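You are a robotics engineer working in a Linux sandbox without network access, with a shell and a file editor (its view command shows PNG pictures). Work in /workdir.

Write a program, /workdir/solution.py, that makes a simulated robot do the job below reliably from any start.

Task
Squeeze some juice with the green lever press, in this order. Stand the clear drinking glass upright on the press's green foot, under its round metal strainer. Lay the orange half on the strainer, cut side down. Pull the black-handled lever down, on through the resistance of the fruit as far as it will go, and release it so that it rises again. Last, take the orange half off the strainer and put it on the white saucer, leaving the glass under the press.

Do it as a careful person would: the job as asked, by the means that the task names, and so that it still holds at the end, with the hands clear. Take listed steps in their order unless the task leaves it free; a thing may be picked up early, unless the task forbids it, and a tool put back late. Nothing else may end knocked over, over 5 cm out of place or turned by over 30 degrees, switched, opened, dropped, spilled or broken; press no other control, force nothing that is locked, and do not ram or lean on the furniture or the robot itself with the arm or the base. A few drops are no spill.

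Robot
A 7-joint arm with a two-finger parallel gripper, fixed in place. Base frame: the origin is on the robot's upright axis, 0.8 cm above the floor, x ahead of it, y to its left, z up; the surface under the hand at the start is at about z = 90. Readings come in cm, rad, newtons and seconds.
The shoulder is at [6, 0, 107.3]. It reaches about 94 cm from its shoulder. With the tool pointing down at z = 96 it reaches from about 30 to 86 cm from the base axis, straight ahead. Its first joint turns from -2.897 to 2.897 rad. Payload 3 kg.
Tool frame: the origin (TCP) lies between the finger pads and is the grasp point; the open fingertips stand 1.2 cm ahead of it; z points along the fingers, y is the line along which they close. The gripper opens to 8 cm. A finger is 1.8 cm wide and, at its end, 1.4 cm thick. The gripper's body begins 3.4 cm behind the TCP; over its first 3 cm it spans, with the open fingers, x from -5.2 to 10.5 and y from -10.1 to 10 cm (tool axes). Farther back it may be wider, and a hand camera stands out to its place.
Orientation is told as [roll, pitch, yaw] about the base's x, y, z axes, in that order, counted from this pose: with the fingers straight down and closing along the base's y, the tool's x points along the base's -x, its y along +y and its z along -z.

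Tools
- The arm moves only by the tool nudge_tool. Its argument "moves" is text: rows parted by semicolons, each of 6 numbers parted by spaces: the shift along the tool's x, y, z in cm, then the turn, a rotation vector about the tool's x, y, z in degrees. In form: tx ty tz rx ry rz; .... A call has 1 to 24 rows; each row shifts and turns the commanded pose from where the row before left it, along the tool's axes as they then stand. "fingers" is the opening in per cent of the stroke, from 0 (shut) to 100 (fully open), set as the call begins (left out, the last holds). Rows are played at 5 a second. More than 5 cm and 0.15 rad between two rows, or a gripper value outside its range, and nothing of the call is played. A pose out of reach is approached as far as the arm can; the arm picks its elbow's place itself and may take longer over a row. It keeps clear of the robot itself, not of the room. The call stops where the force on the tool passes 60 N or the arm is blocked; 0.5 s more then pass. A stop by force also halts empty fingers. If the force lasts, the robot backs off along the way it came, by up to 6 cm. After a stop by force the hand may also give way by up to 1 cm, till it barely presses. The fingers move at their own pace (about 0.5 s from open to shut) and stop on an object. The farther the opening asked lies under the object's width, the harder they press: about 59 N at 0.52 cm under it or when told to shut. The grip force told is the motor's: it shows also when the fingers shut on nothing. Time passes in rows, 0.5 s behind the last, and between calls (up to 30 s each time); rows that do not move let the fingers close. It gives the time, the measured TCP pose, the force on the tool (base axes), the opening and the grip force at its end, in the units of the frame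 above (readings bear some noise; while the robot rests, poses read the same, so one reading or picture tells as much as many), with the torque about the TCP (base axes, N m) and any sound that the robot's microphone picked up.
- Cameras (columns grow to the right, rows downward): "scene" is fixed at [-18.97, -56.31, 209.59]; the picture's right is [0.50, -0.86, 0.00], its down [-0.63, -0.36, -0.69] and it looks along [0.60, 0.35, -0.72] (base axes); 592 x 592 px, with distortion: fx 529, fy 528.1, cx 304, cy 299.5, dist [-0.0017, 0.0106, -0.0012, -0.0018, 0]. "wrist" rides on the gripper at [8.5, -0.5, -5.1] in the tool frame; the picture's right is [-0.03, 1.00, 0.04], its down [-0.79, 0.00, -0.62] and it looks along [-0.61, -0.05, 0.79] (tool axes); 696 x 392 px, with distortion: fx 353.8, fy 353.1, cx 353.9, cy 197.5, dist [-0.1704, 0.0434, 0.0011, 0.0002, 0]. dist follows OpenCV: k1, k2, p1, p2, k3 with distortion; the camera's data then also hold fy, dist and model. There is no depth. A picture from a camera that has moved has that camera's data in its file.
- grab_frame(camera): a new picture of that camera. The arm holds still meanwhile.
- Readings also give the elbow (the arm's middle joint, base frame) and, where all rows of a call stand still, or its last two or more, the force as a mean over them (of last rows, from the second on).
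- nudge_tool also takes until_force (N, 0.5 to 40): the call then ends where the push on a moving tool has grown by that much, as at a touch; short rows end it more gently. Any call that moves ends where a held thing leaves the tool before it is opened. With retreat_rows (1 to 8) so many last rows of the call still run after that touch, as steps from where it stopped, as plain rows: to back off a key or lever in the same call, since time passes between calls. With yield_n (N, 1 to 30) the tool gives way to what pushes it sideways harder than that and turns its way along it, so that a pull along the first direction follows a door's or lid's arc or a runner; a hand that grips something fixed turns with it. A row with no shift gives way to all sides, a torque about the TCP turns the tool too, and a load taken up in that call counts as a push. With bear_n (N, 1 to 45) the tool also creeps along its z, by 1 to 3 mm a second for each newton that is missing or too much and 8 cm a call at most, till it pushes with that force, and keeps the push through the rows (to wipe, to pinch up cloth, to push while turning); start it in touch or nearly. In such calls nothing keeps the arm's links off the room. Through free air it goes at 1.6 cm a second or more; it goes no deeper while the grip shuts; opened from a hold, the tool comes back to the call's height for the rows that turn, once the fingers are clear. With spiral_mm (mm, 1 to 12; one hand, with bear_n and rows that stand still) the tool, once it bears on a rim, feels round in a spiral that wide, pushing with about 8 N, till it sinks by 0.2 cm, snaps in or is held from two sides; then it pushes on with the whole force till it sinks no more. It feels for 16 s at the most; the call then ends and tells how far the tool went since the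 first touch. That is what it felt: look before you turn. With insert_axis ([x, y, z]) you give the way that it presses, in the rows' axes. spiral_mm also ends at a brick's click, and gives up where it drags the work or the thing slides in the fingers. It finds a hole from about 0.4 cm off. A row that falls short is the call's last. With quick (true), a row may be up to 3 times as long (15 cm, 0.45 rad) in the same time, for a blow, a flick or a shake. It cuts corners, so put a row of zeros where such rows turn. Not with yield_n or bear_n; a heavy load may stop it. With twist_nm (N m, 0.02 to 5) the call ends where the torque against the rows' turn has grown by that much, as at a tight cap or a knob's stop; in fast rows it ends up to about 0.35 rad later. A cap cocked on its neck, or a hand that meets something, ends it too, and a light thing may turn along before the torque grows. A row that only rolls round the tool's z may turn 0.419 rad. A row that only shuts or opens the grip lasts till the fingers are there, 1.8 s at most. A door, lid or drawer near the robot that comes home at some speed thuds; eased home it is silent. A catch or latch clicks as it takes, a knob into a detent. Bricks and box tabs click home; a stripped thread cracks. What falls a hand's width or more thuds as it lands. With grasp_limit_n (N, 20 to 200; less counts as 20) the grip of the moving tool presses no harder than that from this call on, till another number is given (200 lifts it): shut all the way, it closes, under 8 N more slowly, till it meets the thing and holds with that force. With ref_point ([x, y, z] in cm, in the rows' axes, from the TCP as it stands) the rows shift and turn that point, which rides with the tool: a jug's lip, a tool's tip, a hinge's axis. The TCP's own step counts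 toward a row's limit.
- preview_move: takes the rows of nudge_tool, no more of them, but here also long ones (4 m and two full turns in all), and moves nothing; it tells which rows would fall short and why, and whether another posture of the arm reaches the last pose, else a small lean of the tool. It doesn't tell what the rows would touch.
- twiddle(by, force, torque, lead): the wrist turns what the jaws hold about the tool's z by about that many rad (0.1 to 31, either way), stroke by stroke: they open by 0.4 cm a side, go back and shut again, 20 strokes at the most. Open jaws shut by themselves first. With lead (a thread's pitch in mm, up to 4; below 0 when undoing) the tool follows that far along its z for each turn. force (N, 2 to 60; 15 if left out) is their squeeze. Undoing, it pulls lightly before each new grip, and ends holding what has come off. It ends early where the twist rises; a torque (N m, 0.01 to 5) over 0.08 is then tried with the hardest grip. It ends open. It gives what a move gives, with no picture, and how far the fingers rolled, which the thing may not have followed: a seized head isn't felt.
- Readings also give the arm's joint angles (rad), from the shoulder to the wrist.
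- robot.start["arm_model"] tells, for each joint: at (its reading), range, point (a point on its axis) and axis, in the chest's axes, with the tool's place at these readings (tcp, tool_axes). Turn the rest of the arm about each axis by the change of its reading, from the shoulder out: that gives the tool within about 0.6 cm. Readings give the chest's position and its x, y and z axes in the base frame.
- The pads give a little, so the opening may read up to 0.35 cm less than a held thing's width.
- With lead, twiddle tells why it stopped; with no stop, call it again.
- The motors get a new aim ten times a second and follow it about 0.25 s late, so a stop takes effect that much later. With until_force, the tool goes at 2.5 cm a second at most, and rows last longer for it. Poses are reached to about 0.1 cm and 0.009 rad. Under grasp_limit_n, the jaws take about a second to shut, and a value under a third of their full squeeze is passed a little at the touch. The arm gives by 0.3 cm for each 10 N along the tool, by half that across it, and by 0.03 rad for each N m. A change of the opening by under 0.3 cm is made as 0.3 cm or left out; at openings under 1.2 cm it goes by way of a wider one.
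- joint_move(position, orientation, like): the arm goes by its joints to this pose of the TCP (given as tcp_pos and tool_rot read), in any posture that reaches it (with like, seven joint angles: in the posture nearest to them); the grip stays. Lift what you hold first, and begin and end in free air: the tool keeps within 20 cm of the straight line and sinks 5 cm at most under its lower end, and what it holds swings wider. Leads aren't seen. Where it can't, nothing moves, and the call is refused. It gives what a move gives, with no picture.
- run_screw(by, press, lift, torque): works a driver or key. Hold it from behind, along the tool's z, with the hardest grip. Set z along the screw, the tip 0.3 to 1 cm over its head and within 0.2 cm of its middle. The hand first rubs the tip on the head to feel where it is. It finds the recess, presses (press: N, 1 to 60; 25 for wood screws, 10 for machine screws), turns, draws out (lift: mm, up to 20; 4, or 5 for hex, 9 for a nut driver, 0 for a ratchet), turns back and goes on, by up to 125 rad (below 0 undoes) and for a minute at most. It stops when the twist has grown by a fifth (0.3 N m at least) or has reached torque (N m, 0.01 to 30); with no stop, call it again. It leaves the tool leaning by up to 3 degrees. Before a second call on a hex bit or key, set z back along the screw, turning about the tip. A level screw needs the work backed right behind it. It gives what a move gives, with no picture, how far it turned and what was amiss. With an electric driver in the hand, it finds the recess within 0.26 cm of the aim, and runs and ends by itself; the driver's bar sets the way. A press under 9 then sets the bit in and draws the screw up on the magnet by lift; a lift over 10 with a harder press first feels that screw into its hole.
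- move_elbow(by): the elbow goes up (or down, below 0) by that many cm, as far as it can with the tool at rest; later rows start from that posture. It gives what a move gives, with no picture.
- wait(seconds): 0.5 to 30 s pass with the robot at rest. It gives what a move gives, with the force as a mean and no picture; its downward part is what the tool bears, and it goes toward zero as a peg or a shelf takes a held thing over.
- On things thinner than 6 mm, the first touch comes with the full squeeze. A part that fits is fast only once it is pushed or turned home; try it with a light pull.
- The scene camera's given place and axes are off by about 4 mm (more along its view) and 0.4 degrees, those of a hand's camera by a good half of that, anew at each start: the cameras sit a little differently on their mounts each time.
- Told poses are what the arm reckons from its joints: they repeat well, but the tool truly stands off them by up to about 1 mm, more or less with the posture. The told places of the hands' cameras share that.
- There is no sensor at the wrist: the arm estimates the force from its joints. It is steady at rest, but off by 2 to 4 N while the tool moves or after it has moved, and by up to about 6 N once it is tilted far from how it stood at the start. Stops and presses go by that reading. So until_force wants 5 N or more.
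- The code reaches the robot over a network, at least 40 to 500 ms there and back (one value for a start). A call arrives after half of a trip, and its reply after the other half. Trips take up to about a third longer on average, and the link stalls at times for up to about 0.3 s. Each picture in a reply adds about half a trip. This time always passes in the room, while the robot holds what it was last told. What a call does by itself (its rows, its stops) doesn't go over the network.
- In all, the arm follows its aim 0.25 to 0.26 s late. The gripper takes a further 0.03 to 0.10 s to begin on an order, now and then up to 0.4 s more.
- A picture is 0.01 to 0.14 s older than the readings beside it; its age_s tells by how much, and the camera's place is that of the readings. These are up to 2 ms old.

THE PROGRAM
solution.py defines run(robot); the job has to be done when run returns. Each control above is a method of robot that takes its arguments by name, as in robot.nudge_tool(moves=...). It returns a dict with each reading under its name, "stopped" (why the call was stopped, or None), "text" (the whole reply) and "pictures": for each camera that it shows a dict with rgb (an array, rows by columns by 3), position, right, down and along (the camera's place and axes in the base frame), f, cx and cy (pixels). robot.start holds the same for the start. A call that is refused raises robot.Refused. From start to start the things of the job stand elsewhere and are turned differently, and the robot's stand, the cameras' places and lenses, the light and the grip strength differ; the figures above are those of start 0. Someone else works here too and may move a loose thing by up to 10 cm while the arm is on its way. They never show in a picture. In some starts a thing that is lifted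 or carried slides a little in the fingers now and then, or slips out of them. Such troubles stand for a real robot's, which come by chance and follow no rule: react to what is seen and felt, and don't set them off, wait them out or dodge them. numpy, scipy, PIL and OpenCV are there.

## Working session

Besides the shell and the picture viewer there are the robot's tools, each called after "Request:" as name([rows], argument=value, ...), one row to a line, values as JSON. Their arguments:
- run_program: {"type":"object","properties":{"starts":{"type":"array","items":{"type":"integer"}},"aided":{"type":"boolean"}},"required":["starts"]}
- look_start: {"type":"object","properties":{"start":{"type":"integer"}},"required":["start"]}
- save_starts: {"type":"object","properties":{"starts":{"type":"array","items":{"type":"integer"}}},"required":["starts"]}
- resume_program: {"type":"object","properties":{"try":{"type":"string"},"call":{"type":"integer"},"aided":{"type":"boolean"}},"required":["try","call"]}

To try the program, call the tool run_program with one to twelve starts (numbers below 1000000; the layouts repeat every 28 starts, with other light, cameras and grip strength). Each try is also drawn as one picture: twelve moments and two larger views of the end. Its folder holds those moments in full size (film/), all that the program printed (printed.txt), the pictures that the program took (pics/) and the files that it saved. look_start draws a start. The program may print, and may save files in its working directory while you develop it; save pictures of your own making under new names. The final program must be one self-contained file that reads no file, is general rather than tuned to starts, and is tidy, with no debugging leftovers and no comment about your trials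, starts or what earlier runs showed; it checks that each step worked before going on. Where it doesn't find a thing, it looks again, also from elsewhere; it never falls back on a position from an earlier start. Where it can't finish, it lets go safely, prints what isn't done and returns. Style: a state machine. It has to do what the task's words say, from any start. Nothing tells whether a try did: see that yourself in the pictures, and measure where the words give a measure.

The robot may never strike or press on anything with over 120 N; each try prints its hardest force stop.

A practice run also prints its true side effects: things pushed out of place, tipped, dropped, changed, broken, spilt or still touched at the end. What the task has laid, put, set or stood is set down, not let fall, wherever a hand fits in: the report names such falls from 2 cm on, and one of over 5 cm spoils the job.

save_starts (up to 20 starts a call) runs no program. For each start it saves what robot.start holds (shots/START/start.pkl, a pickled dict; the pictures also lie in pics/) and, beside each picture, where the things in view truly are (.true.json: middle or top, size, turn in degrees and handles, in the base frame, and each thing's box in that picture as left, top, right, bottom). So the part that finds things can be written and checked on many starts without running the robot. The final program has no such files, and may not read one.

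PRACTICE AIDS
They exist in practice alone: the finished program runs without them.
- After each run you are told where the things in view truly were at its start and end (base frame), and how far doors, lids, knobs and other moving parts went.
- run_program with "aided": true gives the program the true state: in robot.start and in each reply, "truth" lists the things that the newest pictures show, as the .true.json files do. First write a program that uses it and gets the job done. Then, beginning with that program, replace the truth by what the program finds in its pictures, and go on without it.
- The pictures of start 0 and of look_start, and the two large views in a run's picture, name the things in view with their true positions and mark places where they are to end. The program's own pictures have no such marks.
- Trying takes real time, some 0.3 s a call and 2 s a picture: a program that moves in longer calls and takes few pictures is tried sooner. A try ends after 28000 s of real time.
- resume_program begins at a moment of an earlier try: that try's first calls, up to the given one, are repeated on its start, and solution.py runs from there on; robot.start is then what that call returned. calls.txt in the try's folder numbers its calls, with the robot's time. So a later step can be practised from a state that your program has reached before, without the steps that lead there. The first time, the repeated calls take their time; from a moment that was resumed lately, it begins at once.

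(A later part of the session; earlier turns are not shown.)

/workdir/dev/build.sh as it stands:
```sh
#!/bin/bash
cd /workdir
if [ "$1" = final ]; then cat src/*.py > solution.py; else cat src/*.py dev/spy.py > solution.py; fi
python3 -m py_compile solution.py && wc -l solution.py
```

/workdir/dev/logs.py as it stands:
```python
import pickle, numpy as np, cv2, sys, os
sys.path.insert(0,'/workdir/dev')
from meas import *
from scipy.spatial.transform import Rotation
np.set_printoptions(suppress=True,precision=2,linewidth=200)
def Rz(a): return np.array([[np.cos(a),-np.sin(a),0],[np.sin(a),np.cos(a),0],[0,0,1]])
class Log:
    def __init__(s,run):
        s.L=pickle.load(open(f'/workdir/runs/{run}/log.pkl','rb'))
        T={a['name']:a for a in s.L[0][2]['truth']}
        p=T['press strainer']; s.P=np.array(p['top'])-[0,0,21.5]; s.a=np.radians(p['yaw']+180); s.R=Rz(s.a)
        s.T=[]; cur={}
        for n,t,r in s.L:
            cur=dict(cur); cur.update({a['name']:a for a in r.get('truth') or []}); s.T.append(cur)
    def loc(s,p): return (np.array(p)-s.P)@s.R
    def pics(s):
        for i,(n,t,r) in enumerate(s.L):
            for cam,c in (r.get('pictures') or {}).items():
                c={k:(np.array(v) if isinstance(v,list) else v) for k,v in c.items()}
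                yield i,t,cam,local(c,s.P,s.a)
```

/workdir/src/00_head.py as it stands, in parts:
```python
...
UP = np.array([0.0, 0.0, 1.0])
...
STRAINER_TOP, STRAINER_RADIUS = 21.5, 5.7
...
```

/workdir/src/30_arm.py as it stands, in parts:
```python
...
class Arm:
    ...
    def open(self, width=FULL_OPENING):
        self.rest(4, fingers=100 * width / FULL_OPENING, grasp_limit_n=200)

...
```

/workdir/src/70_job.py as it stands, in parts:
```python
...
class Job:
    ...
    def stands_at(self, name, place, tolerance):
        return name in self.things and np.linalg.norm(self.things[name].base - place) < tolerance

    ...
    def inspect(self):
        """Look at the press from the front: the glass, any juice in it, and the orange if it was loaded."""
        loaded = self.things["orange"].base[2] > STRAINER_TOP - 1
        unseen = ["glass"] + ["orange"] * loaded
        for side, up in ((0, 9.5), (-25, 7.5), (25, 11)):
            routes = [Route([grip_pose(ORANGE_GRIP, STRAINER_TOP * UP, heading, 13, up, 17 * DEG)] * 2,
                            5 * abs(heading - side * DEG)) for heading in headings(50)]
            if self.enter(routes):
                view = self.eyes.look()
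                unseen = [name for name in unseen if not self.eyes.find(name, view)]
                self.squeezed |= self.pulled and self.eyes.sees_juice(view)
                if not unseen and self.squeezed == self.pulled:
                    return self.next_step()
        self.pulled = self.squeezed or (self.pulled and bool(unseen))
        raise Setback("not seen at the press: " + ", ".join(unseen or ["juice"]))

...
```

```bash
cd /workdir && cat runs/011_start2/out.txt; sed -i 's/        loaded = self.things\["orange"\].base\[2\] > STRAINER_TOP - 1\n//' src/70_job.py && python3 - <<'E'
p='/workdir/src/70_job.py'; s=open(p).read()
s=s.replace('''        loaded = self.things["orange"].base[2] > STRAINER_TOP - 1
        unseen = ["glass"] + ["orange"] * loaded
''','''        unseen = ["glass", "orange"] if self.stands_at("orange", STRAINER_TOP * UP, STRAINER_RADIUS) else ["glass"]
''')
open(p,'w').write(s)
E
dev/build.sh
```

```text
[1] 0s FIND_PRESS tcp [ 56.49  -9.36 130.64] h -0 w 8.0 F [0. 0. 0.]
[1] 0s SURVEY tcp [-28.83 -42.52  40.64] h -51 w 8.0 F [0. 0. 0.]
   [21] measure_glass [ 7.32 10.36] [7.4, 7.0, 10.5] traces 4 site [-0.11  0.24 -0.34] mount [ 0.1  -0.02 -0.11]
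   [21] find glass [0, 0.72, 0.99, 0.99] [ -1.62 -18.32   0.  ] err [-0.08  0.11 -0.29]
   [21] find saucer [0.66, 0.96, 0, 0.71] [15.23 16.2   0.  ] err [-0.16  0.09 -0.39]
   [21] find orange [0.84, 0, 0.81, 0.88] [-20.32  19.21   0.  ] err [ 0.06  0.27 -0.34]
[22] 22s TAKE_GLASS tcp [-13.14 -16.23  28.88] h 45 w 8.0 F [1. 2. 2.]
   [26] find glass [0.9] [ -1.54 -18.31   0.  ] err [-0.    0.12 -0.29]
   [28] find glass [0.74] [ -1.52 -18.31   0.  ] err [ 0.02  0.13 -0.29]
   [30] sees_glass_walls True [1. 1.]
   [32] grasp glass tilt 32 6.98 22.1 [ -1.66 -18.27   0.29]
[33] 41s STAGE_GLASS tcp [ -2.09 -18.46   8.71] h 20 w 6.98 F [-0.  1.  3.]
   STOP nudge_tool 51.9 stopped in row 11: the force on the tool changed by as much as was asked; t [-2.0, -0.2, 1.7]
   [37] touch True [-0.15 -0.16  0.87] [-1.  1.  2.] [-4.48 -5.2   1.69] 0
   [40] grasp glass tilt 63 7.04 22.3 [-4.48 -5.2   1.69]
[41] 58s SLIDE_GLASS tcp [-4.92 -5.8  10.36] h 50 w 7.04 F [-2. -1.  2.]
   STOP nudge_tool 64.3 stopped in row 5: the force on the tool changed by as much as was asked; th [0.4, 0.9, 3.5]
   [43] touch True [-0.05 -0.05  0.84] [1. 0. 4.] [-0.59 -0.6   1.69] 0
[47] 70s INSPECT tcp [-7.44 -8.98 16.35] h 51 w 8.0 F [1. 1. 3.]
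1390 solution.py
```

Request:
run_program(starts=[2], aided=true)

```text
start 2: the program ran to its end; ended at 238 s after 145 calls; force stops 0; side effects: none; picture: runs/012_start2/film.png
truly, at the start (base frame, cm): juice glass middle [55.0, 28.2, 95.6], turned -79.0 degrees; foot of the orange press top [41.6, 40.6, 91.8], turned -128.0 degrees; orange half middle [14.0, 36.6, 91.8]; press strainer top [41.6, 40.6, 111.9], turned -128.0 degrees; orange press lever middle [43.9, 43.5, 131.9], turned to -0.0 degrees (shut 0.0, open 68.0); saucer middle [38.4, 62.9, 91.4], turned 152.0 degrees; carbonator clamp lever middle [73.9, 20.2, 125.5], turned to 0.0 degrees (shut 0.0, open 60.0); table water bottle middle [71.6, -12.2, 100.4], turned -40.0 degrees; gas cylinder valve middle [85.4, 20.2, 122.0], turned to 0.0 degrees (shut 0.0, open 90.0); farm milk bottle middle [85.6, -15.0, 98.9], turned -38.0 degrees
truly, at the end (base frame, cm): juice glass middle [41.7, 40.0, 97.0], turned -38.0 degrees; orange half middle [38.1, 63.4, 92.2]; press strainer top [41.6, 40.6, 111.9], turned -128.0 degrees; orange press lever middle [43.9, 43.5, 131.9], turned to -0.0 degrees (shut 0.0, open 68.0); saucer middle [38.1, 63.2, 91.3], turned 154.0 degrees; nut mill run key middle [10.3, 59.8, 105.4], slid to -0.0 (shut 0.0, open 0.4); carbonator clamp lever middle [73.9, 20.2, 125.5], turned to 0.0 degrees (shut 0.0, open 60.0); gas key middle [70.5, 26.4, 101.4], slid to -0.0 (shut 0.0, open 0.4)
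truly, parts that move: orange press lever turns from 0 (shut) to 68 (open) degrees: -0 at the start, -0 to 67 on the way, -0 at the end; carbonator clamp lever turns from 0 (shut) to 60 (open) degrees: 0 at the start, 0 to 0 on the way, 0 at the end; gas cylinder valve turns from 0 (shut) to 90 (open) degrees: 0 at the start, 0 to 0 on the way, 0 at the end; gas key slides from 0 (shut) to 4 (open) mm: -0 at the start, -0 to -0 on the way, -0 at the end; nut mill run key slides from 0 (shut) to 4 (open) mm: -0 at the start, -0 to -0 on the way, -0 at the end; nut hopper lid turns from 0 (shut) to 100 (open) degrees: -0 at the start, -0 to -0 on the way, -0 at the end; nut butter mill power switch turns from -25 (shut) to 25 (open) degrees: -25 at the start, -25 to -25 on the way, -25 at the end; top label drawer slides from 0 (shut) to 400 (open) mm: 0 at the start, 0 to 0 on the way, 0 at the end
Done: the juice is in the glass under the press, and the orange half is on the saucer.
```

```bash
cd /workdir && tail -n +18 runs/012_start2/out.txt
```

```text
   [43] touch True [-0.13  0.    0.89] [ 1. -0.  4.] [-0.55 -0.68  1.71] 0
[47] 72s INSPECT tcp [ -8.78 -15.37  14.4 ] h 60 w 8.0 F [1. 1. 3.]
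   [53] find glass [1.0] [-0.43 -0.4   1.4 ] err [ 0.12  0.27 -0.31]
[54] 79s TAKE_ORANGE tcp [-13.01   0.    33.12] h -0 w 8.0 F [1. 2. 2.]
   [61] find orange [0.91] [-20.38  19.17   0.  ] err [ 0.    0.21 -0.36]
   [63] find orange [0.94] [-20.31  19.19   0.  ] err [ 0.07  0.23 -0.36]
   [65] grasp orange tilt 23 6.25 19.6 [-20.29  19.16   0.56]
[66] 95s LOAD_ORANGE tcp [-20.32  19.22   2.03] h -30 w 6.25 F [-1.  2.  2.]
   STOP nudge_tool 108.5 stopped in row 14: the force on the tool changed by as much as was asked; t [-1.7, 0.6, 2.9]
   [70] touch True [-0.14  0.14  0.79] [-1.  2.  3.] [-0.11  0.05 22.06] 0
[76] 117s INSPECT tcp [-7.11  5.99 33.83] h -40 w 8.0 F [ 0.  1. -1.]
   [79] find glass [1.0] [-0.49 -0.4   1.4 ] err [ 0.06  0.28 -0.31]
   [79] find orange [0.91] [-0.39  0.36 21.5 ] err [-0.3   0.17 -0.36]
[80] 120s HOOK_LEVER tcp [-13.    -0.03  33.06] h 0 w 8.0 F [-1.  1. -1.]
   STOP nudge_tool 136.7 stopped in row 7: the force on the tool changed by as much as was asked; th [1.5, 0.7, 2.4]
   [89] touch True [ 0.16 -1.65  0.1 ] [ 1. -1.  2.]
[92] 139s PULL_LEVER tcp [-2.7   1.83 59.59] h -85 w 1.34 F [ 2. -4.  5.] angle 0.1
   SOUND 157.7 thud
[106] 174s RELEASE_LEVER tcp [-24.08   0.17  26.36] h -0 w 1.34 F [ 2.  1. 57.] angle 66.3
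DBG handle [-1.58 -1.56 -1.51]
[111] 189s INSPECT tcp [-2.02 -6.88 59.86] h -84 w 8.0 F [ 1. -0.  3.]
   [116] find glass [1.0] [-0.51 -0.41  1.4 ] err [ 0.04  0.27 -0.31]
   [116] find orange [0.9] [-0.52  0.37 21.5 ] err [-0.36  0.24 -0.36]
   [116] sees_juice True
[117] 196s TAKE_ORANGE tcp [-12.97   0.03  33.09] h -0 w 8.0 F [-1.  1.  1.]
   [120] find orange [0.93] [-0.48  0.39 21.5 ] err [-0.32  0.26 -0.36]
   [122] find orange [0.89] [-0.27  0.36 21.5 ] err [-0.11  0.23 -0.36]
   [124] grasp orange tilt 23 6.27 20.2 [-0.13  0.41 22.06]
[125] 207s SERVE_ORANGE tcp [-0.27  0.37 23.56] h -0 w 6.27 F [-1.  2.  1.]
   [129] find saucer [0.97] [15.58 16.16  0.  ] err [ 0.2   0.05 -0.41]
   [131] find saucer [0.88] [15.64 16.11  0.  ] err [ 0.26  0.   -0.41]
   STOP nudge_tool 224.7 stopped in row 14: the force on the tool changed by as much as was asked; t [-0.8, 2.1, 1.7]
   [134] touch True [-0.11  0.05  1.09] [1. 2. 2.] [15.6  16.15  1.16] 0
   [140] find saucer [0.97] [15.63 16.67  0.  ] err [ 0.2   0.15 -0.31]
   [140] find orange [0.62] [15.89 16.69  0.  ] err [ 0.3   0.04 -0.76]
[141] 233s INSPECT tcp [ 8.91 18.75 16.27] h -20 w 7.97 F [-0.  0.  1.]
   [145] find glass [1.0] [-0.43 -0.41  1.4 ] err [ 0.12  0.26 -0.31]
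   [145] sees_juice True
Done: the juice is in the glass under the press, and the orange half is on the saucer.
```

View /workdir/runs/012_start2/film.png

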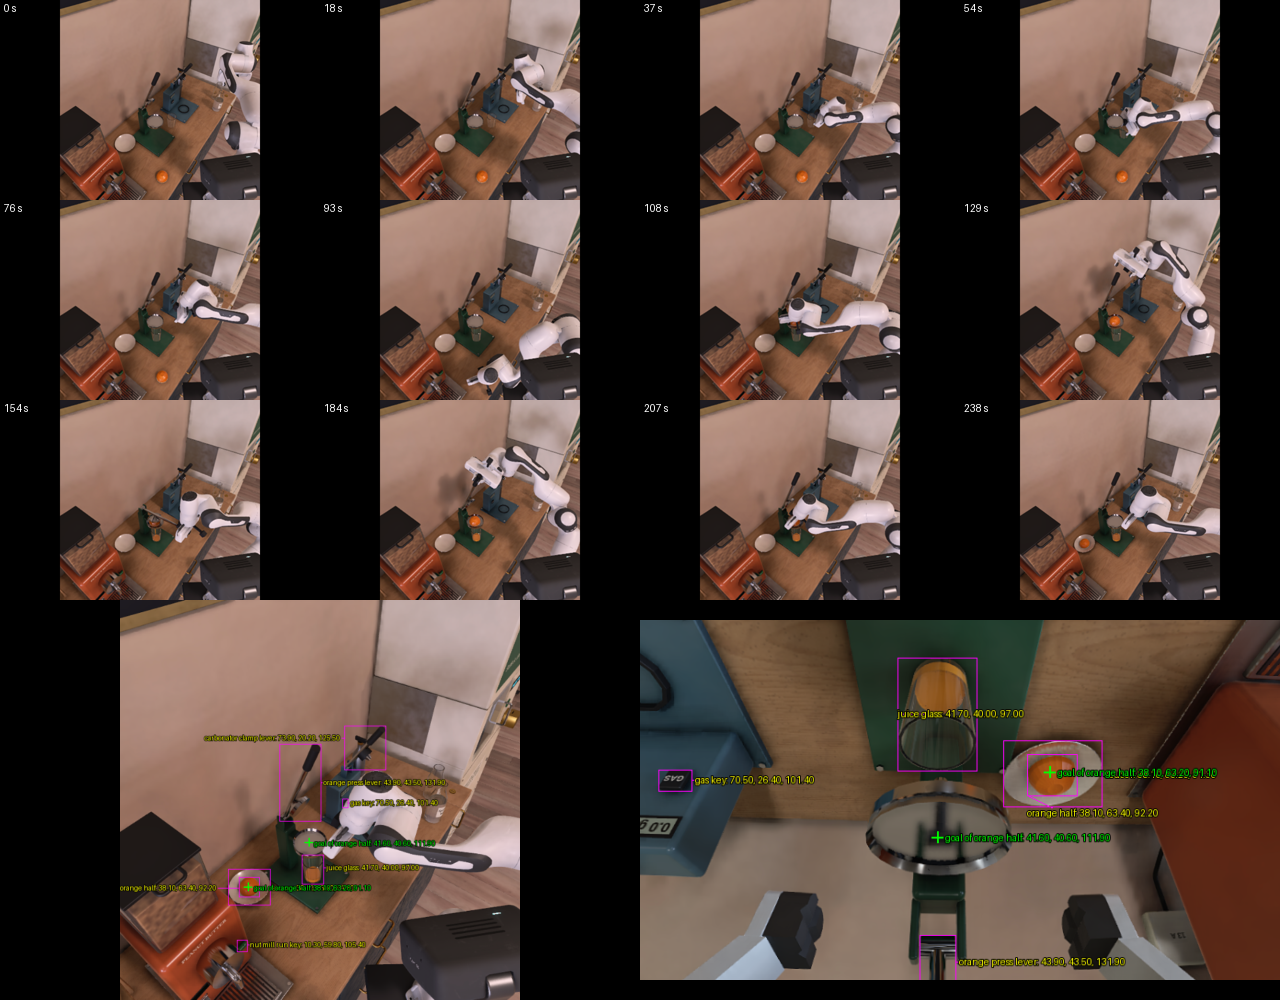

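Request:
run_program(starts=[0,1,3,5,6,8,9,10], aided=true)

```text
start 0: the program ran to its end; ended at 623 s after 451 calls; force stops 0; side effects: orange press lever was not taken as far as it goes; picture: runs/013_start0/film.png
truly, at the start (base frame, cm): juice glass middle [37.1, -52.0, 94.4], turned -179.0 degrees; foot of the orange press top [55.8, -15.1, 90.6], turned 174.0 degrees; orange half middle [36.4, 7.7, 90.6]; press strainer top [55.8, -15.1, 110.7], turned 174.0 degrees; orange press lever middle [59.4, -15.4, 130.8], turned to -0.0 degrees (shut 0.0, open 68.0); saucer middle [64.3, 8.3, 90.2], turned -91.0 degrees; nut hopper lid middle [68.4, 27.9, 143.8], turned to -0.0 degrees (shut 0.0, open 100.0); nut mill run key middle [55.2, 21.7, 104.2], slid to -0.0 (shut 0.0, open 0.4); nut butter mill power switch middle [55.8, 36.7, 95.1], turned to -25.0 degrees (shut -25.0, open 25.0)
truly, at the end (base frame, cm): juice glass middle [55.4, -15.7, 95.8], turned -109.0 degrees; foot of the orange press top [55.8, -15.1, 90.6], turned 174.0 degrees; orange half middle [36.3, 7.7, 90.6]; press strainer top [55.8, -15.1, 110.7], turned 174.0 degrees; orange press lever middle [59.4, -15.4, 130.8], turned to -0.0 degrees (shut 0.0, open 68.0); saucer middle [64.3, 8.3, 90.2], turned -91.0 degrees; nut mill run key middle [55.2, 21.7, 104.2], slid to -0.0 (shut 0.0, open 0.4); nut butter jar lid middle [35.9, 41.1, 97.9], turned -140.0 degrees; nut butter jar middle [35.9, 41.1, 93.7], turned -140.0 degrees
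truly, parts that move: orange press lever turns from 0 (shut) to 68 (open) degrees: -0 at the start, -0 to -0 on the way, -0 at the end; nut hopper lid turns from 0 (shut) to 100 (open) degrees: -0 at the start, -0 to -0 on the way, -0 at the end; nut mill run key slides from 0 (shut) to 4 (open) mm: -0 at the start, -0 to -0 on the way, -0 at the end; nut butter mill power switch turns from -25 (shut) to 25 (open) degrees: -25 at the start, -25 to -25 on the way, -25 at the end; carbonator clamp lever turns from 0 (shut) to 60 (open) degrees: 0 at the start, 0 to 0 on the way, 0 at the end; gas key slides from 0 (shut) to 4 (open) mm: -0 at the start, -0 to -0 on the way, -0 at the end; gas cylinder valve turns from 0 (shut) to 90 (open) degrees: 0 at the start, 0 to 0 on the way, 0 at the end; top label drawer slides from 0 (shut) to 400 (open) mm: 0 at the start, 0 to 0 on the way, 0 at the end
LOAD_ORANGE: no free way for the orange
LOAD_ORANGE: no free way for the orange
LOAD_ORANGE: no free way for the orange
LOAD_ORANGE: no free way for the orange
LOAD_ORANGE: no free way for the orange
LOAD_ORANGE: no free way for the orange
LOAD_ORANGE: no free way for the orange
TAKE_GLASS: the glass is not to be seen where it was
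LOAD_ORANGE: no free way for the orange
LOAD_ORANGE: no free way for the orange
Not done: laying the orange half on the strainer; squeezing it with the lever; putting the orange half on the saucer.

start 1: the program ran to its end; ended at 315 s after 182 calls; force stops 0; side effects: none; picture: runs/013_start1/film.png
truly, at the start (base frame, cm): juice glass middle [41.1, -6.6, 94.4], turned 96.0 degrees; foot of the orange press top [59.3, 19.8, 90.6], turned 178.0 degrees; orange half middle [38.1, 40.9, 90.6]; press strainer top [59.3, 19.8, 110.7], turned 178.0 degrees; orange press lever middle [63.0, 19.7, 130.8], turned to -0.0 degrees (shut 0.0, open 68.0); saucer middle [61.9, 36.3, 90.2], turned -178.0 degrees; carbonator clamp lever middle [62.2, -18.3, 124.4], turned to 0.0 degrees (shut 0.0, open 60.0); gas cylinder valve middle [69.1, -27.5, 120.9], turned to 0.0 degrees (shut 0.0, open 90.0); gas key middle [65.2, -11.9, 100.2], slid to -0.0 (shut 0.0, open 0.4)
truly, at the end (base frame, cm): juice glass middle [59.0, 19.3, 95.8], turned 87.0 degrees; orange half middle [62.0, 36.5, 91.0]; press strainer top [59.3, 19.8, 110.7], turned 178.0 degrees; orange press lever middle [63.0, 19.7, 130.8], turned to -0.0 degrees (shut 0.0, open 68.0); saucer middle [61.9, 36.5, 90.2], turned -178.0 degrees; nut mill run key middle [56.1, 56.4, 104.2], slid to -0.0 (shut 0.0, open 0.4); carbonator clamp lever middle [62.2, -18.3, 124.4], turned to 0.0 degrees (shut 0.0, open 60.0); gas key middle [65.2, -11.9, 100.2], slid to -0.0 (shut 0.0, open 0.4)
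truly, parts that move: orange press lever turns from 0 (shut) to 68 (open) degrees: -0 at the start, -0 to 65.8 on the way, -0 at the end; carbonator clamp lever turns from 0 (shut) to 60 (open) degrees: 0 at the start, 0 to 0 on the way, 0 at the end; gas cylinder valve turns from 0 (shut) to 90 (open) degrees: 0 at the start, 0 to 0 on the way, 0 at the end; gas key slides from 0 (shut) to 4 (open) mm: -0 at the start, -0 to -0 on the way, -0 at the end; nut mill run key slides from 0 (shut) to 4 (open) mm: -0 at the start, -0 to -0 on the way, -0 at the end; nut hopper lid turns from 0 (shut) to 100 (open) degrees: -0 at the start, -0 to -0 on the way, -0 at the end; nut butter mill power switch turns from -25 (shut) to 25 (open) degrees: -25 at the start, -25 to -25 on the way, -25 at the end; top label drawer slides from 0 (shut) to 400 (open) mm: 0 at the start, 0 to 0 on the way, 0 at the end
STAGE_GLASS: stopped in row 7: the held thing left the tool; the commanded pose is now the measured one
Done: the juice is in the glass under the press, and the orange half is on the saucer.

start 3: the program ran to its end; ended at 258 s after 149 calls; force stops 0; side effects: none; picture: runs/013_start3/film.png
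truly, at the start (base frame, cm): juice glass middle [45.6, 11.4, 94.4], turned 6.0 degrees; foot of the orange press top [37.4, 50.5, 90.6], turned -139.0 degrees; orange half middle [8.7, 52.0, 90.6]; press strainer top [37.4, 50.5, 110.7], turned -139.0 degrees; orange press lever middle [40.1, 52.8, 130.8], turned to -0.0 degrees (shut 0.0, open 68.0); saucer middle [27.0, 65.5, 90.2], turned -140.0 degrees; carbonator clamp lever middle [65.1, 24.3, 124.3], turned to 0.0 degrees (shut 0.0, open 60.0); gas cylinder valve middle [76.4, 22.1, 120.8], turned to 0.0 degrees (shut 0.0, open 90.0); table water bottle middle [66.7, -1.6, 99.2], turned -35.0 degrees; farm milk bottle middle [70.0, -12.5, 97.7], turned -49.0 degrees
truly, at the end (base frame, cm): juice glass middle [37.5, 49.5, 95.8], turned 17.0 degrees; foot of the orange press top [37.4, 50.5, 90.6], turned -139.0 degrees; orange half middle [26.9, 65.6, 91.0]; press strainer top [37.4, 50.5, 110.7], turned -139.0 degrees; orange press lever middle [40.1, 52.8, 130.8], turned to -0.0 degrees (shut 0.0, open 68.0); saucer middle [26.9, 65.7, 90.2], turned -140.0 degrees; carbonator clamp lever middle [65.1, 24.3, 124.3], turned to 0.0 degrees (shut 0.0, open 60.0); gas key middle [63.0, 31.0, 100.2], slid to -0.0 (shut 0.0, open 0.4)
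truly, parts that move: orange press lever turns from 0 (shut) to 68 (open) degrees: -0 at the start, -0 to 65.4 on the way, -0 at the end; carbonator clamp lever turns from 0 (shut) to 60 (open) degrees: 0 at the start, 0 to 0 on the way, 0 at the end; gas cylinder valve turns from 0 (shut) to 90 (open) degrees: 0 at the start, 0 to 0 on the way, 0 at the end; gas key slides from 0 (shut) to 4 (open) mm: -0 at the start, -0 to -0 on the way, -0 at the end; nut mill run key slides from 0 (shut) to 4 (open) mm: -0 at the start, -0 to -0 on the way, -0 at the end; nut hopper lid turns from 0 (shut) to 100 (open) degrees: -0 at the start, -0 to -0 on the way, -0 at the end; nut butter mill power switch turns from -25 (shut) to 25 (open) degrees: -25 at the start, -25 to -25 on the way, -25 at the end; top label drawer slides from 0 (shut) to 400 (open) mm: 0 at the start, 0 to 0 on the way, 0 at the end
Done: the juice is in the glass under the press, and the orange half is on the saucer.

start 5: the program ran to its end; ended at 277 s after 160 calls; force stops 0; side effects: saucer was pushed out of place; picture: runs/013_start5/film.png
truly, at the start (base frame, cm): juice glass middle [39.2, -12.8, 95.1], turned -105.0 degrees; foot of the orange press top [58.9, 12.6, 91.8], turned -178.0 degrees; orange half middle [35.8, 30.7, 91.8]; press strainer top [58.9, 12.6, 111.9], turned -178.0 degrees; orange press lever middle [62.5, 12.7, 132.0], turned to -0.0 degrees (shut 0.0, open 68.0); saucer middle [71.1, 35.6, 91.4], turned -155.0 degrees; carbonator clamp lever middle [64.4, -25.2, 125.5], turned to 0.0 degrees (shut 0.0, open 60.0); gas cylinder valve middle [71.8, -33.9, 122.1], turned to 0.0 degrees (shut 0.0, open 90.0); gas key middle [66.9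, -18.6, 101.4], slid to -0.0 (shut 0.0, open 0.4); table water bottle middle [41.8, -40.0, 100.4], turned -37.0 degrees
truly, at the end (base frame, cm): juice glass middle [58.9, 11.7, 96.5], turned -105.0 degrees; foot of the orange press top [58.9, 12.6, 91.8], turned -178.0 degrees; orange half middle [65.7, 34.2, 92.2]; press strainer top [58.9, 12.6, 111.9], turned -178.0 degrees; orange press lever middle [62.5, 12.7, 132.0], turned to -0.0 degrees (shut 0.0, open 68.0); saucer middle [65.6, 34.2, 91.4], turned -155.0 degrees; carbonator clamp lever middle [64.4, -25.2, 125.5], turned to 0.0 degrees (shut 0.0, open 60.0); gas key middle [66.9, -18.6, 101.4], slid to -0.0 (shut 0.0, open 0.4); gas cylinder valve middle [71.8, -33.9, 122.1], turned to 0.0 degrees (shut 0.0, open 90.0); table water bottle middle [41.8, -40.0, 100.4], turned -37.0 degrees
truly, parts that move: orange press lever turns from 0 (shut) to 68 (open) degrees: -0 at the start, -0 to 66 on the way, -0 at the end; carbonator clamp lever turns from 0 (shut) to 60 (open) degrees: 0 at the start, 0 to 0 on the way, 0 at the end; gas cylinder valve turns from 0 (shut) to 90 (open) degrees: 0 at the start, 0 to 0 on the way, 0 at the end; gas key slides from 0 (shut) to 4 (open) mm: -0 at the start, -0 to -0 on the way, -0 at the end; nut mill run key slides from 0 (shut) to 4 (open) mm: -0 at the start, -0 to -0 on the way, -0 at the end; nut hopper lid turns from 0 (shut) to 100 (open) degrees: -0 at the start, -0 to -0 on the way, -0 at the end; nut butter mill power switch turns from -25 (shut) to 25 (open) degrees: -25 at the start, -25 to -25 on the way, -25 at the end; top label drawer slides from 0 (shut) to 400 (open) mm: 0 at the start, 0 to 0 on the way, 0 at the end
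Done: the juice is in the glass under the press, and the orange half is on the saucer.

start 6: the program ran to its end; ended at 260 s after 151 calls; force stops 0; side effects: none; picture: runs/013_start6/film.png
truly, at the start (base frame, cm): juice glass middle [44.4, 8.4, 94.7], turned -24.0 degrees; foot of the orange press top [53.3, 32.7, 91.2], turned -142.0 degrees; orange half middle [23.7, 36.3, 91.2]; press strainer top [53.3, 32.7, 111.3], turned -142.0 degrees; orange press lever middle [56.2, 35.0, 131.4], turned to -0.0 degrees (shut 0.0, open 68.0); saucer middle [33.9, 22.3, 90.8], turned 32.0 degrees; carbonator clamp lever middle [79.9, 5.3, 125.0], turned to 0.0 degrees (shut 0.0, open 60.0); gas cylinder valve middle [91.0, 2.6, 121.5], turned to 0.0 degrees (shut 0.0, open 90.0); gas key middle [78.1, 12.1, 100.8], slid to -0.0 (shut 0.0, open 0.4)
truly, at the end (base frame, cm): juice glass middle [53.6, 32.1, 96.1], turned -35.0 degrees; foot of the orange press top [53.3, 32.7, 91.2], turned -142.0 degrees; orange half middle [33.7, 22.4, 91.6]; press strainer top [53.3, 32.7, 111.3], turned -142.0 degrees; orange press lever middle [56.2, 35.0, 131.4], turned to -0.0 degrees (shut 0.0, open 68.0); saucer middle [33.9, 22.3, 90.8], turned 32.0 degrees; carbonator clamp lever middle [79.9, 5.3, 125.0], turned to 0.0 degrees (shut 0.0, open 60.0); nut mill run key middle [27.4, 58.8, 104.8], slid to -0.0 (shut 0.0, open 0.4); gas key middle [78.1, 12.1, 100.8], slid to -0.0 (shut 0.0, open 0.4)
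truly, parts that move: orange press lever turns from 0 (shut) to 68 (open) degrees: -0 at the start, -0 to 65.6 on the way, -0 at the end; carbonator clamp lever turns from 0 (shut) to 60 (open) degrees: 0 at the start, 0 to 0 on the way, 0 at the end; gas cylinder valve turns from 0 (shut) to 90 (open) degrees: 0 at the start, 0 to 0 on the way, 0 at the end; gas key slides from 0 (shut) to 4 (open) mm: -0 at the start, -0 to -0 on the way, -0 at the end; nut mill run key slides from 0 (shut) to 4 (open) mm: -0 at the start, -0 to -0 on the way, -0 at the end; nut hopper lid turns from 0 (shut) to 100 (open) degrees: -0 at the start, -0 to -0 on the way, -0 at the end; top label drawer slides from 0 (shut) to 400 (open) mm: 0 at the start, 0 to 0 on the way, 0 at the end
Done: the juice is in the glass under the press, and the orange half is on the saucer.

start 8: the program ran to its end; ended at 280 s after 167 calls; force stops 0; side effects: none; picture: runs/013_start8/film.png
truly, at the start (base frame, cm): juice glass middle [51.4, 10.8, 96.2], turned -135.0 degrees; foot of the orange press top [54.6, 31.3, 92.3], turned -179.0 degrees; orange half middle [31.8, 50.5, 92.3]; press strainer top [54.6, 31.3, 112.4], turned -179.0 degrees; orange press lever middle [58.2, 31.3, 132.5], turned to -0.0 degrees (shut 0.0, open 68.0); saucer middle [58.3, 54.3, 91.9], turned 40.0 degrees; carbonator clamp lever middle [59.2, -6.7, 126.0], turned to 0.0 degrees (shut 0.0, open 60.0); gas cylinder valve middle [66.4, -15.6, 122.6], turned to 0.0 degrees (shut 0.0, open 90.0); gas key middle [61.9, -0.1, 101.9], slid to -0.0 (shut 0.0, open 0.4)
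truly, at the end (base frame, cm): juice glass middle [54.4, 31.0, 97.6], turned -115.0 degrees; orange half middle [58.4, 54.6, 92.7]; press strainer top [54.6, 31.3, 112.4], turned -179.0 degrees; orange press lever middle [58.2, 31.3, 132.5], turned to -0.0 degrees (shut 0.0, open 68.0); saucer middle [58.3, 54.4, 91.9], turned 40.0 degrees; nut mill run key middle [49.7, 67.7, 105.9], slid to -0.0 (shut 0.0, open 0.4); carbonator clamp lever middle [59.2, -6.7, 126.0], turned to 0.0 degrees (shut 0.0, open 60.0); gas key middle [61.9, -0.1, 101.9], slid to -0.0 (shut 0.0, open 0.4)
truly, parts that move: orange press lever turns from 0 (shut) to 68 (open) degrees: -0 at the start, -0 to 66.8 on the way, -0 at the end; carbonator clamp lever turns from 0 (shut) to 60 (open) degrees: 0 at the start, 0 to 0 on the way, 0 at the end; gas cylinder valve turns from 0 (shut) to 90 (open) degrees: 0 at the start, 0 to 0 on the way, 0 at the end; gas key slides from 0 (shut) to 4 (open) mm: -0 at the start, -0 to -0 on the way, -0 at the end; nut mill run key slides from 0 (shut) to 4 (open) mm: -0 at the start, -0 to -0 on the way, -0 at the end; nut hopper lid turns from 0 (shut) to 100 (open) degrees: -0 at the start, -0 to -0 on the way, -0 at the end; nut butter mill power switch turns from -25 (shut) to 25 (open) degrees: -25 at the start, -25 to -25 on the way, -25 at the end; top label drawer slides from 0 (shut) to 400 (open) mm: 0 at the start, 0 to 0 on the way, 0 at the end
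Done: the juice is in the glass under the press, and the orange half is on the saucer.

start 9: the program ran to its end; ended at 272 s after 149 calls; force stops 0; side effects: none; picture: runs/013_start9/film.png
truly, at the start (base frame, cm): juice glass middle [50.7, -29.9, 94.4], turned -136.0 degrees; foot of the orange press top [66.1, 9.9, 90.7], turned -180.0 degrees; orange half middle [44.1, 29.5, 90.7]; press strainer top [66.1, 9.9, 110.8], turned -180.0 degrees; orange press lever middle [69.7, 9.9, 130.9], turned to -0.0 degrees (shut 0.0, open 68.0); saucer middle [62.5, 34.1, 90.3], turned -56.0 degrees; carbonator clamp lever middle [70.0, -28.1, 124.4], turned to 0.0 degrees (shut 0.0, open 60.0)
truly, at the end (base frame, cm): juice glass middle [66.0, 10.0, 95.8], turned -66.0 degrees; foot of the orange press top [66.1, 9.9, 90.7], turned -180.0 degrees; orange half middle [61.5, 34.0, 91.1]; press strainer top [66.1, 9.9, 110.8], turned -180.0 degrees; orange press lever middle [69.7, 9.9, 130.9], turned to -0.0 degrees (shut 0.0, open 68.0); saucer middle [61.5, 34.0, 90.3], turned -53.0 degrees; carbonator clamp lever middle [70.0, -28.1, 124.4], turned to 0.0 degrees (shut 0.0, open 60.0); gas key middle [72.8, -21.6, 100.3], slid to -0.0 (shut 0.0, open 0.4)
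truly, parts that move: orange press lever turns from 0 (shut) to 68 (open) degrees: -0 at the start, -0 to 66.9 on the way, -0 at the end; carbonator clamp lever turns from 0 (shut) to 60 (open) degrees: 0 at the start, 0 to 0 on the way, 0 at the end; gas key slides from 0 (shut) to 4 (open) mm: -0 at the start, -0 to -0 on the way, -0 at the end; nut mill run key slides from 0 (shut) to 4 (open) mm: -0 at the start, -0 to -0 on the way, -0 at the end; nut hopper lid turns from 0 (shut) to 100 (open) degrees: -0 at the start, -0 to -0 on the way, -0 at the end; nut butter mill power switch turns from -25 (shut) to 25 (open) degrees: -25 at the start, -25 to -25 on the way, -25 at the end; top label drawer slides from 0 (shut) to 400 (open) mm: 0 at the start, 0 to 0 on the way, 0 at the end
Done: the juice is in the glass under the press, and the orange half is on the saucer.

start 10: the program ran to its end; ended at 270 s after 142 calls; force stops 0; side effects: none; picture: runs/013_start10/film.png
truly, at the start (base frame, cm): juice glass middle [45.1, -12.2, 95.7], turned 49.0 degrees; foot of the orange press top [63.1, 7.7, 92.4], turned -180.0 degrees; orange half middle [41.7, 26.7, 92.4]; press strainer top [63.1, 7.7, 112.5], turned -180.0 degrees; orange press lever middle [66.8, 7.7, 132.6], turned to -0.0 degrees (shut 0.0, open 68.0); saucer middle [62.5, 24.2, 92.0], turned 62.0 degrees; carbonator clamp lever middle [67.2, -30.3, 126.1], turned to 0.0 degrees (shut 0.0, open 60.0)
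truly, at the end (base frame, cm): juice glass middle [62.8, 7.1, 97.1], turned 48.0 degrees; foot of the orange press top [63.1, 7.7, 92.4], turned -180.0 degrees; orange half middle [62.4, 24.4, 92.8]; press strainer top [63.1, 7.7, 112.5], turned -180.0 degrees; orange press lever middle [66.8, 7.7, 132.6], turned to -0.0 degrees (shut 0.0, open 68.0); saucer middle [62.5, 24.6, 92.0], turned 63.0 degrees; nut mill run key middle [58.7, 44.1, 106.0], slid to -0.0 (shut 0.0, open 0.4); carbonator clamp lever middle [67.2, -30.3, 126.1], turned to 0.0 degrees (shut 0.0, open 60.0); gas key middle [70.0, -23.8, 102.0], slid to -0.0 (shut 0.0, open 0.4)
truly, parts that move: orange press lever turns from 0 (shut) to 68 (open) degrees: -0 at the start, -0 to 64.4 on the way, -0 at the end; carbonator clamp lever turns from 0 (shut) to 60 (open) degrees: 0 at the start, 0 to 0 on the way, 0 at the end; gas key slides from 0 (shut) to 4 (open) mm: -0 at the start, -0 to -0 on the way, -0 at the end; nut mill run key slides from 0 (shut) to 4 (open) mm: -0 at the start, -0 to -0 on the way, -0 at the end; nut hopper lid turns from 0 (shut) to 100 (open) degrees: -0 at the start, -0 to -0 on the way, -0 at the end; nut butter mill power switch turns from -25 (shut) to 25 (open) degrees: -25 at the start, -25 to -25 on the way, -25 at the end; top label drawer slides from 0 (shut) to 400 (open) mm: 0 at the start, 0 to 0 on the way, 0 at the end
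Done: the juice is in the glass under the press, and the orange half is on the saucer.
```

```bash
cd /workdir && grep -n -A14 SERVE_ORANGE runs/013_start5/out.txt; grep -n -A10 SERVE_ORANGE runs/013_start9/out.txt; grep -h measure_glass runs/013*/out.txt; grep -h DBG runs/013*/out.txt; grep -h sees_glass_walls runs/013*/out.txt; head -50 runs/013_start0/out.txt | tail -32
```

```text
46:[124] 222s SERVE_ORANGE tcp [-0.38 -0.06 23.57] h -0 w 6.1 F [1. 0. 1.]
47-   [128] find saucer [1.0] [12.96 22.42  0.  ] err [-0.16 -0.1  -0.08]
48-   [130] find saucer [1.0] [13.04 22.44  0.  ] err [-0.08 -0.08 -0.08]
49-   STOP nudge_tool 241.5 stopped in row 15: the force on the tool changed by as much as was asked; t [0.8, 0.4, 1.1]
50-   [133] touch True [-0.06 -0.07  0.84] [1. 0. 1.] [13.31 22.41  0.63] 0
51-   [139] find saucer [0] MISSED true [ 7.56 21.35  0.08]
52-[140] 252s SURVEY tcp [-2.9  19.52  6.93] h 10 w 7.96 F [ 2. -0.  1.]
53-   [160] find glass [0.98, 0.95, 0, 0.9] [-0.02 -0.83  1.4 ] err [0.08 0.02 0.03]
54-   [160] find saucer [0.7, 1.0, 0, 1.0] [ 7.3  20.93  0.  ] err [-0.22 -0.42 -0.02]
55-   [160] find orange [0, 1.0, 0, 1.0] [ 7.95 21.8   0.  ] err [ 0.32  0.45 -0.37]
56-Done: the juice is in the glass under the press, and the orange half is on the saucer.
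50:[127] 235s SERVE_ORANGE tcp [-0.39 -0.1  23.56] h -0 w 6.11 F [-2.  0.  1.]
51-   [131] find saucer [1.0] [-3.73 24.01  0.  ] err [-0.38 -0.04 -0.02]
52-   [133] find saucer [1.0] [-3.65 24.01  0.  ] err [-0.29 -0.04 -0.02]
53-   STOP nudge_tool 254.1 stopped in row 15: the force on the tool changed by as much as was asked; t [-2.1, -0.6, 2.2]
54-   [136] touch True [ 0.04 -0.05  0.81] [-2. -1.  2.] [-2.96 24.15  0.47] 0
55-   [142] find saucer [0.91] [-4.79 23.8   0.  ] err [-0.44 -0.15 -0.02]
56-   [142] find orange [0.99] [-4.82 23.87  0.  ] err [-0.47 -0.08 -0.37]
57-[143] 262s INSPECT tcp [-13.42  20.68   8.94] h 20 w 7.98 F [-1.  0. -2.]
58-   [149] find glass [1.0] [-0.64 -0.03  1.4 ] err [-0.75  0.03  0.03]
59-   [149] sees_juice True
60-Done: the juice is in the glass under the press, and the orange half is on the saucer.
   [20] measure_glass [ 6.67 10.55] [6.7, 6.3, 10.4] traces 4 site [-0.01 -0.09 -0.11] mount [ 0.03 -0.1  -0.4 ]
   [21] measure_glass [ 6.64 10.59] [6.7, 6.3, 10.4] traces 3 site [-0.05 -0.06 -0.12] mount [0.03 0.03 0.05]
   [21] measure_glass [6.85 9.42] [6.8, 6.5, 9.5] traces 4 site [-0.09 -0.02 -0.09] mount [0.1  0.1  0.01]
   [21] measure_glass [0 0] [6.8, 6.5, 10.4] traces 4 site [-0.06 -0.02  0.05] mount [-0.12  0.1   0.16]
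   [26] measure_glass [ 6.84 10.48] [6.8, 6.5, 10.4] traces 4 site [-0.06 -0.02  0.05] mount [-0.12  0.1   0.16]
   [22] measure_glass [6.77 9.2 ] [6.8, 6.4, 9.4] traces 3 site [ 0.05 -0.05 -0.03] mount [ 0.18  0.11 -0.07]
   [19] measure_glass [7.1  9.65] [7.1, 6.8, 9.7] traces 4 site [0.   0.02 0.11] mount [ 0.05  0.03 -0.16]
   [19] measure_glass [ 7.52 10.47] [7.5, 7.1, 10.6] traces 4 site [-0.24  0.14  0.03] mount [ 0.06  0.11 -0.04]
   [19] measure_glass [0 0] [7.6, 7.3, 10.2] traces 3 site [ 0.05 -0.03 -0.03] mount [ 0.06 -0.06 -0.18]
   [24] measure_glass [ 7.49 10.78] [7.6, 7.3, 10.2] traces 4 site [-0.21  0.16  0.03] mount [-0.06 -0.23 -0.41]
DBG handle [-1.68 -1.64 -1.58]
DBG handle [-1.62 -1.61 -1.59]
DBG handle [-1.68 -1.64 -1.6 ]
DBG handle [-1.66 -1.63 -1.59]
DBG handle [-1.67 -1.61 -1.51]
DBG handle [-1.72 -1.66 -1.59]
DBG handle [-1.61 -1.57 -1.52]
   [29] sees_glass_walls True [0.99 1.  ]
   [31] sees_glass_walls True [1. 1.]
   [71] sees_glass_walls True [1. 1.]
   [31] sees_glass_walls True [1.   0.99]
   [36] sees_glass_walls True [1.   0.89]
   [32] sees_glass_walls True [0.92 0.96]
   [36] sees_glass_walls True [1. 1.]
   [37] sees_glass_walls True [1. 1.]
   [60] sees_glass_walls True [1. 1.]
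   [36] sees_glass_walls True [0.96 0.88]
[46] 81s INSPECT tcp [ -8.79 -14.92  14.45] h 60 w 7.99 F [-3.  4.  1.]
   [52] find glass [0.94] [-0.56 -0.65  1.4 ] err [-0.23 -0.1  -0.11]
[53] 89s TAKE_ORANGE tcp [-13.04   0.02  33.14] h 0 w 7.99 F [0. 1. 1.]
   [64] find orange [0.99] [-21.58  21.13   0.  ] err [-0.01  0.29 -0.11]
   [66] find orange [0.96] [-21.58  21.16   0.  ] err [-0.    0.32 -0.11]
   [68] grasp orange tilt 23 6.12 22.9 [-21.57  20.84   0.31]
[69] 112s LOAD_ORANGE tcp [-21.58  21.17   2.08] h -80 w 6.12 F [ 1. -1.  0.]
LOAD_ORANGE: no free way for the orange
[69] 112s RECOVER tcp [-21.58  21.17   2.08] h -80 w 6.12 F [ 1. -1.  0.]
[72] 118s SURVEY tcp [-22.74  28.1   15.08] h -80 w 7.96 F [ 1. -1.  0.]
   [100] find glass [0.78, 1.0, 0.62, 0.94] [-0.57 -0.52  1.4 ] err [-0.23  0.03 -0.11]
   [100] find saucer [0.88, 1.0, 0.58, 1.0] [ 5.61 23.38  0.  ] err [-0.52 -0.84 -0.16]
   [100] find orange [0.94, 0, 0.88, 0.99] [-21.68  20.73   0.  ] err [-0.11 -0.11 -0.11]
[101] 150s TAKE_ORANGE tcp [-13.   -15.99  28.95] h 45 w 7.96 F [ 1. -1. -0.]
   [109] find orange [0.99] [-21.6   21.11   0.  ] err [-0.03  0.27 -0.11]
   [111] find orange [0.96] [-21.62  21.14   0.  ] err [-0.05  0.3  -0.11]
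   [113] grasp orange tilt 23 6.12 23.2 [-21.67  20.83   0.31]
[114] 171s LOAD_ORANGE tcp [-21.69  21.12   2.06] h -80 w 6.12 F [ 1. -1.  1.]
LOAD_ORANGE: no free way for the orange
[114] 171s RECOVER tcp [-21.69  21.12   2.06] h -80 w 6.12 F [ 1. -1.  1.]
[117] 177s SURVEY tcp [-22.95  28.01  15.  ] h -80 w 8.01 F [-1. -1. -2.]
   [143] find glass [0.82, 1.0, 0.65, 0.95] [-0.52 -0.79  1.4 ] err [-0.19 -0.24 -0.11]
   [143] find saucer [0.9, 1.0, 0.6, 1.0] [ 5.61 23.33  0.  ] err [-0.52 -0.89 -0.16]
   [143] find orange [0.94, 0, 0.86, 0.96] [-21.74  20.68   0.  ] err [-0.07 -0.15 -0.11]
[144] 207s TAKE_ORANGE tcp [-12.96 -15.99  29.02] h 45 w 8.01 F [-1. -1. -1.]
   [152] find orange [0.97] [-21.66  21.1    0.  ] err [ 0.01  0.27 -0.11]
   [154] find orange [0.96] [-21.67  21.12   0.  ] err [ 0.    0.29 -0.11]
   [156] grasp orange tilt 23 6.05 25.5 [-21.67  20.83   0.31]
[157] 229s LOAD_ORANGE tcp [-21.67  21.15   2.14] h -80 w 6.05 F [ 0. -3.  0.]
LOAD_ORANGE: no free way for the orange
[157] 229s RECOVER tcp [-21.67  21.15   2.14] h -80 w 6.05 F [ 0. -3.  0.]
[160] 235s SURVEY tcp [-22.9   28.04  15.24] h -80 w 8.01 F [-0. -1.  1.]
```

```bash
cd /workdir && cat dev/moves.py; python3 - <<'E'
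import sys; sys.path.insert(0,'dev')
from logs import *
for run,a in (('013_start5',135),('013_start9',128)):
    g=Log(run)
    for i in range(a,len(g.L)):
        n,t,r=g.L[i]
        if t!='serve_orange': continue
        tr={x['name']:x for x in r.get('truth') or []}
        print(i,n,r.get('time_s'),g.loc(r['tcp_pos']) if 'tcp_pos' in r else '',r.get('gripper_width'),np.array(r.get('ft_force'))@g.R,'saucer',g.loc(tr['saucer']['centre']) if 'saucer' in tr else None,tr.get('saucer',{}).get('tilt'),'or',g.loc(tr['orange half']['centre']) if 'orange half' in tr else None)
E
```

```text
import sys,glob; sys.path.insert(0,'/workdir/dev')
from logs import *
def moves(g):
    out=[]
    for name in ('juice glass','orange half','saucer'):
        last=None
        for i,(n,t,r) in enumerate(g.L):
            if 'tcp_pos' not in r or name not in [a['name'] for a in r.get('truth') or []]: continue
            p=g.loc(g.T[i][name]['centre']); h=g.loc(r['tcp_pos'])
            if last is not None and np.linalg.norm(p-last[0])>0.8 and abs(p[2]-last[0][2])<0.5 and r['gripper_width']>7.8 and min(np.linalg.norm(h-p),np.linalg.norm(last[1]-last[0]))>5:
                out.append(f"   {name} {t} t {last[2]}-{r['time_s']} {last[0]}->{p} hand dist {np.linalg.norm(last[1]-last[0]):.0f}->{np.linalg.norm(h-last[0]):.0f}")
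            last=(p,h,r['time_s'])
    return out
if __name__=='__main__':
    for run in sys.argv[1:]:
        print(run); print('\n'.join(moves(Log(run.split('/')[-1]))))
135 nudge_tool 244.2 [12.81 22.37  3.  ] 7.36 [1.23 0.76 0.8 ] saucer [12.99 22.46  1.  ] 0 or [13.09 22.46  1.8 ]
136 nudge_tool 245.7 [12.8  22.37  2.97] 7.96 [1.52 0.45 0.2 ] saucer [12.99 22.46  1.  ] 0 or [13.09 22.46  1.8 ]
137 nudge_tool 250.1 [ 3.85 20.75  3.25] 7.96 [ 1.88 -0.47  0.5 ] saucer [ 7.45 21.45  1.  ] 0 or [ 7.55 21.35  1.8 ]
138 nudge_tool 251.7 [-2.99 19.45  6.9 ] 7.96 [ 2.39 -0.38  0.8 ] saucer [ 7.45 21.35  1.  ] 0 or [ 7.55 21.35  1.8 ]Traceback (most recent call last):
  File "<stdin>", line 9, in <module>
ValueError: matmul: Input operand 0 does not have enough dimensions (has 0, gufunc core with signature (n?,k),(k,m?)->(n?,m?) requires 1)
```

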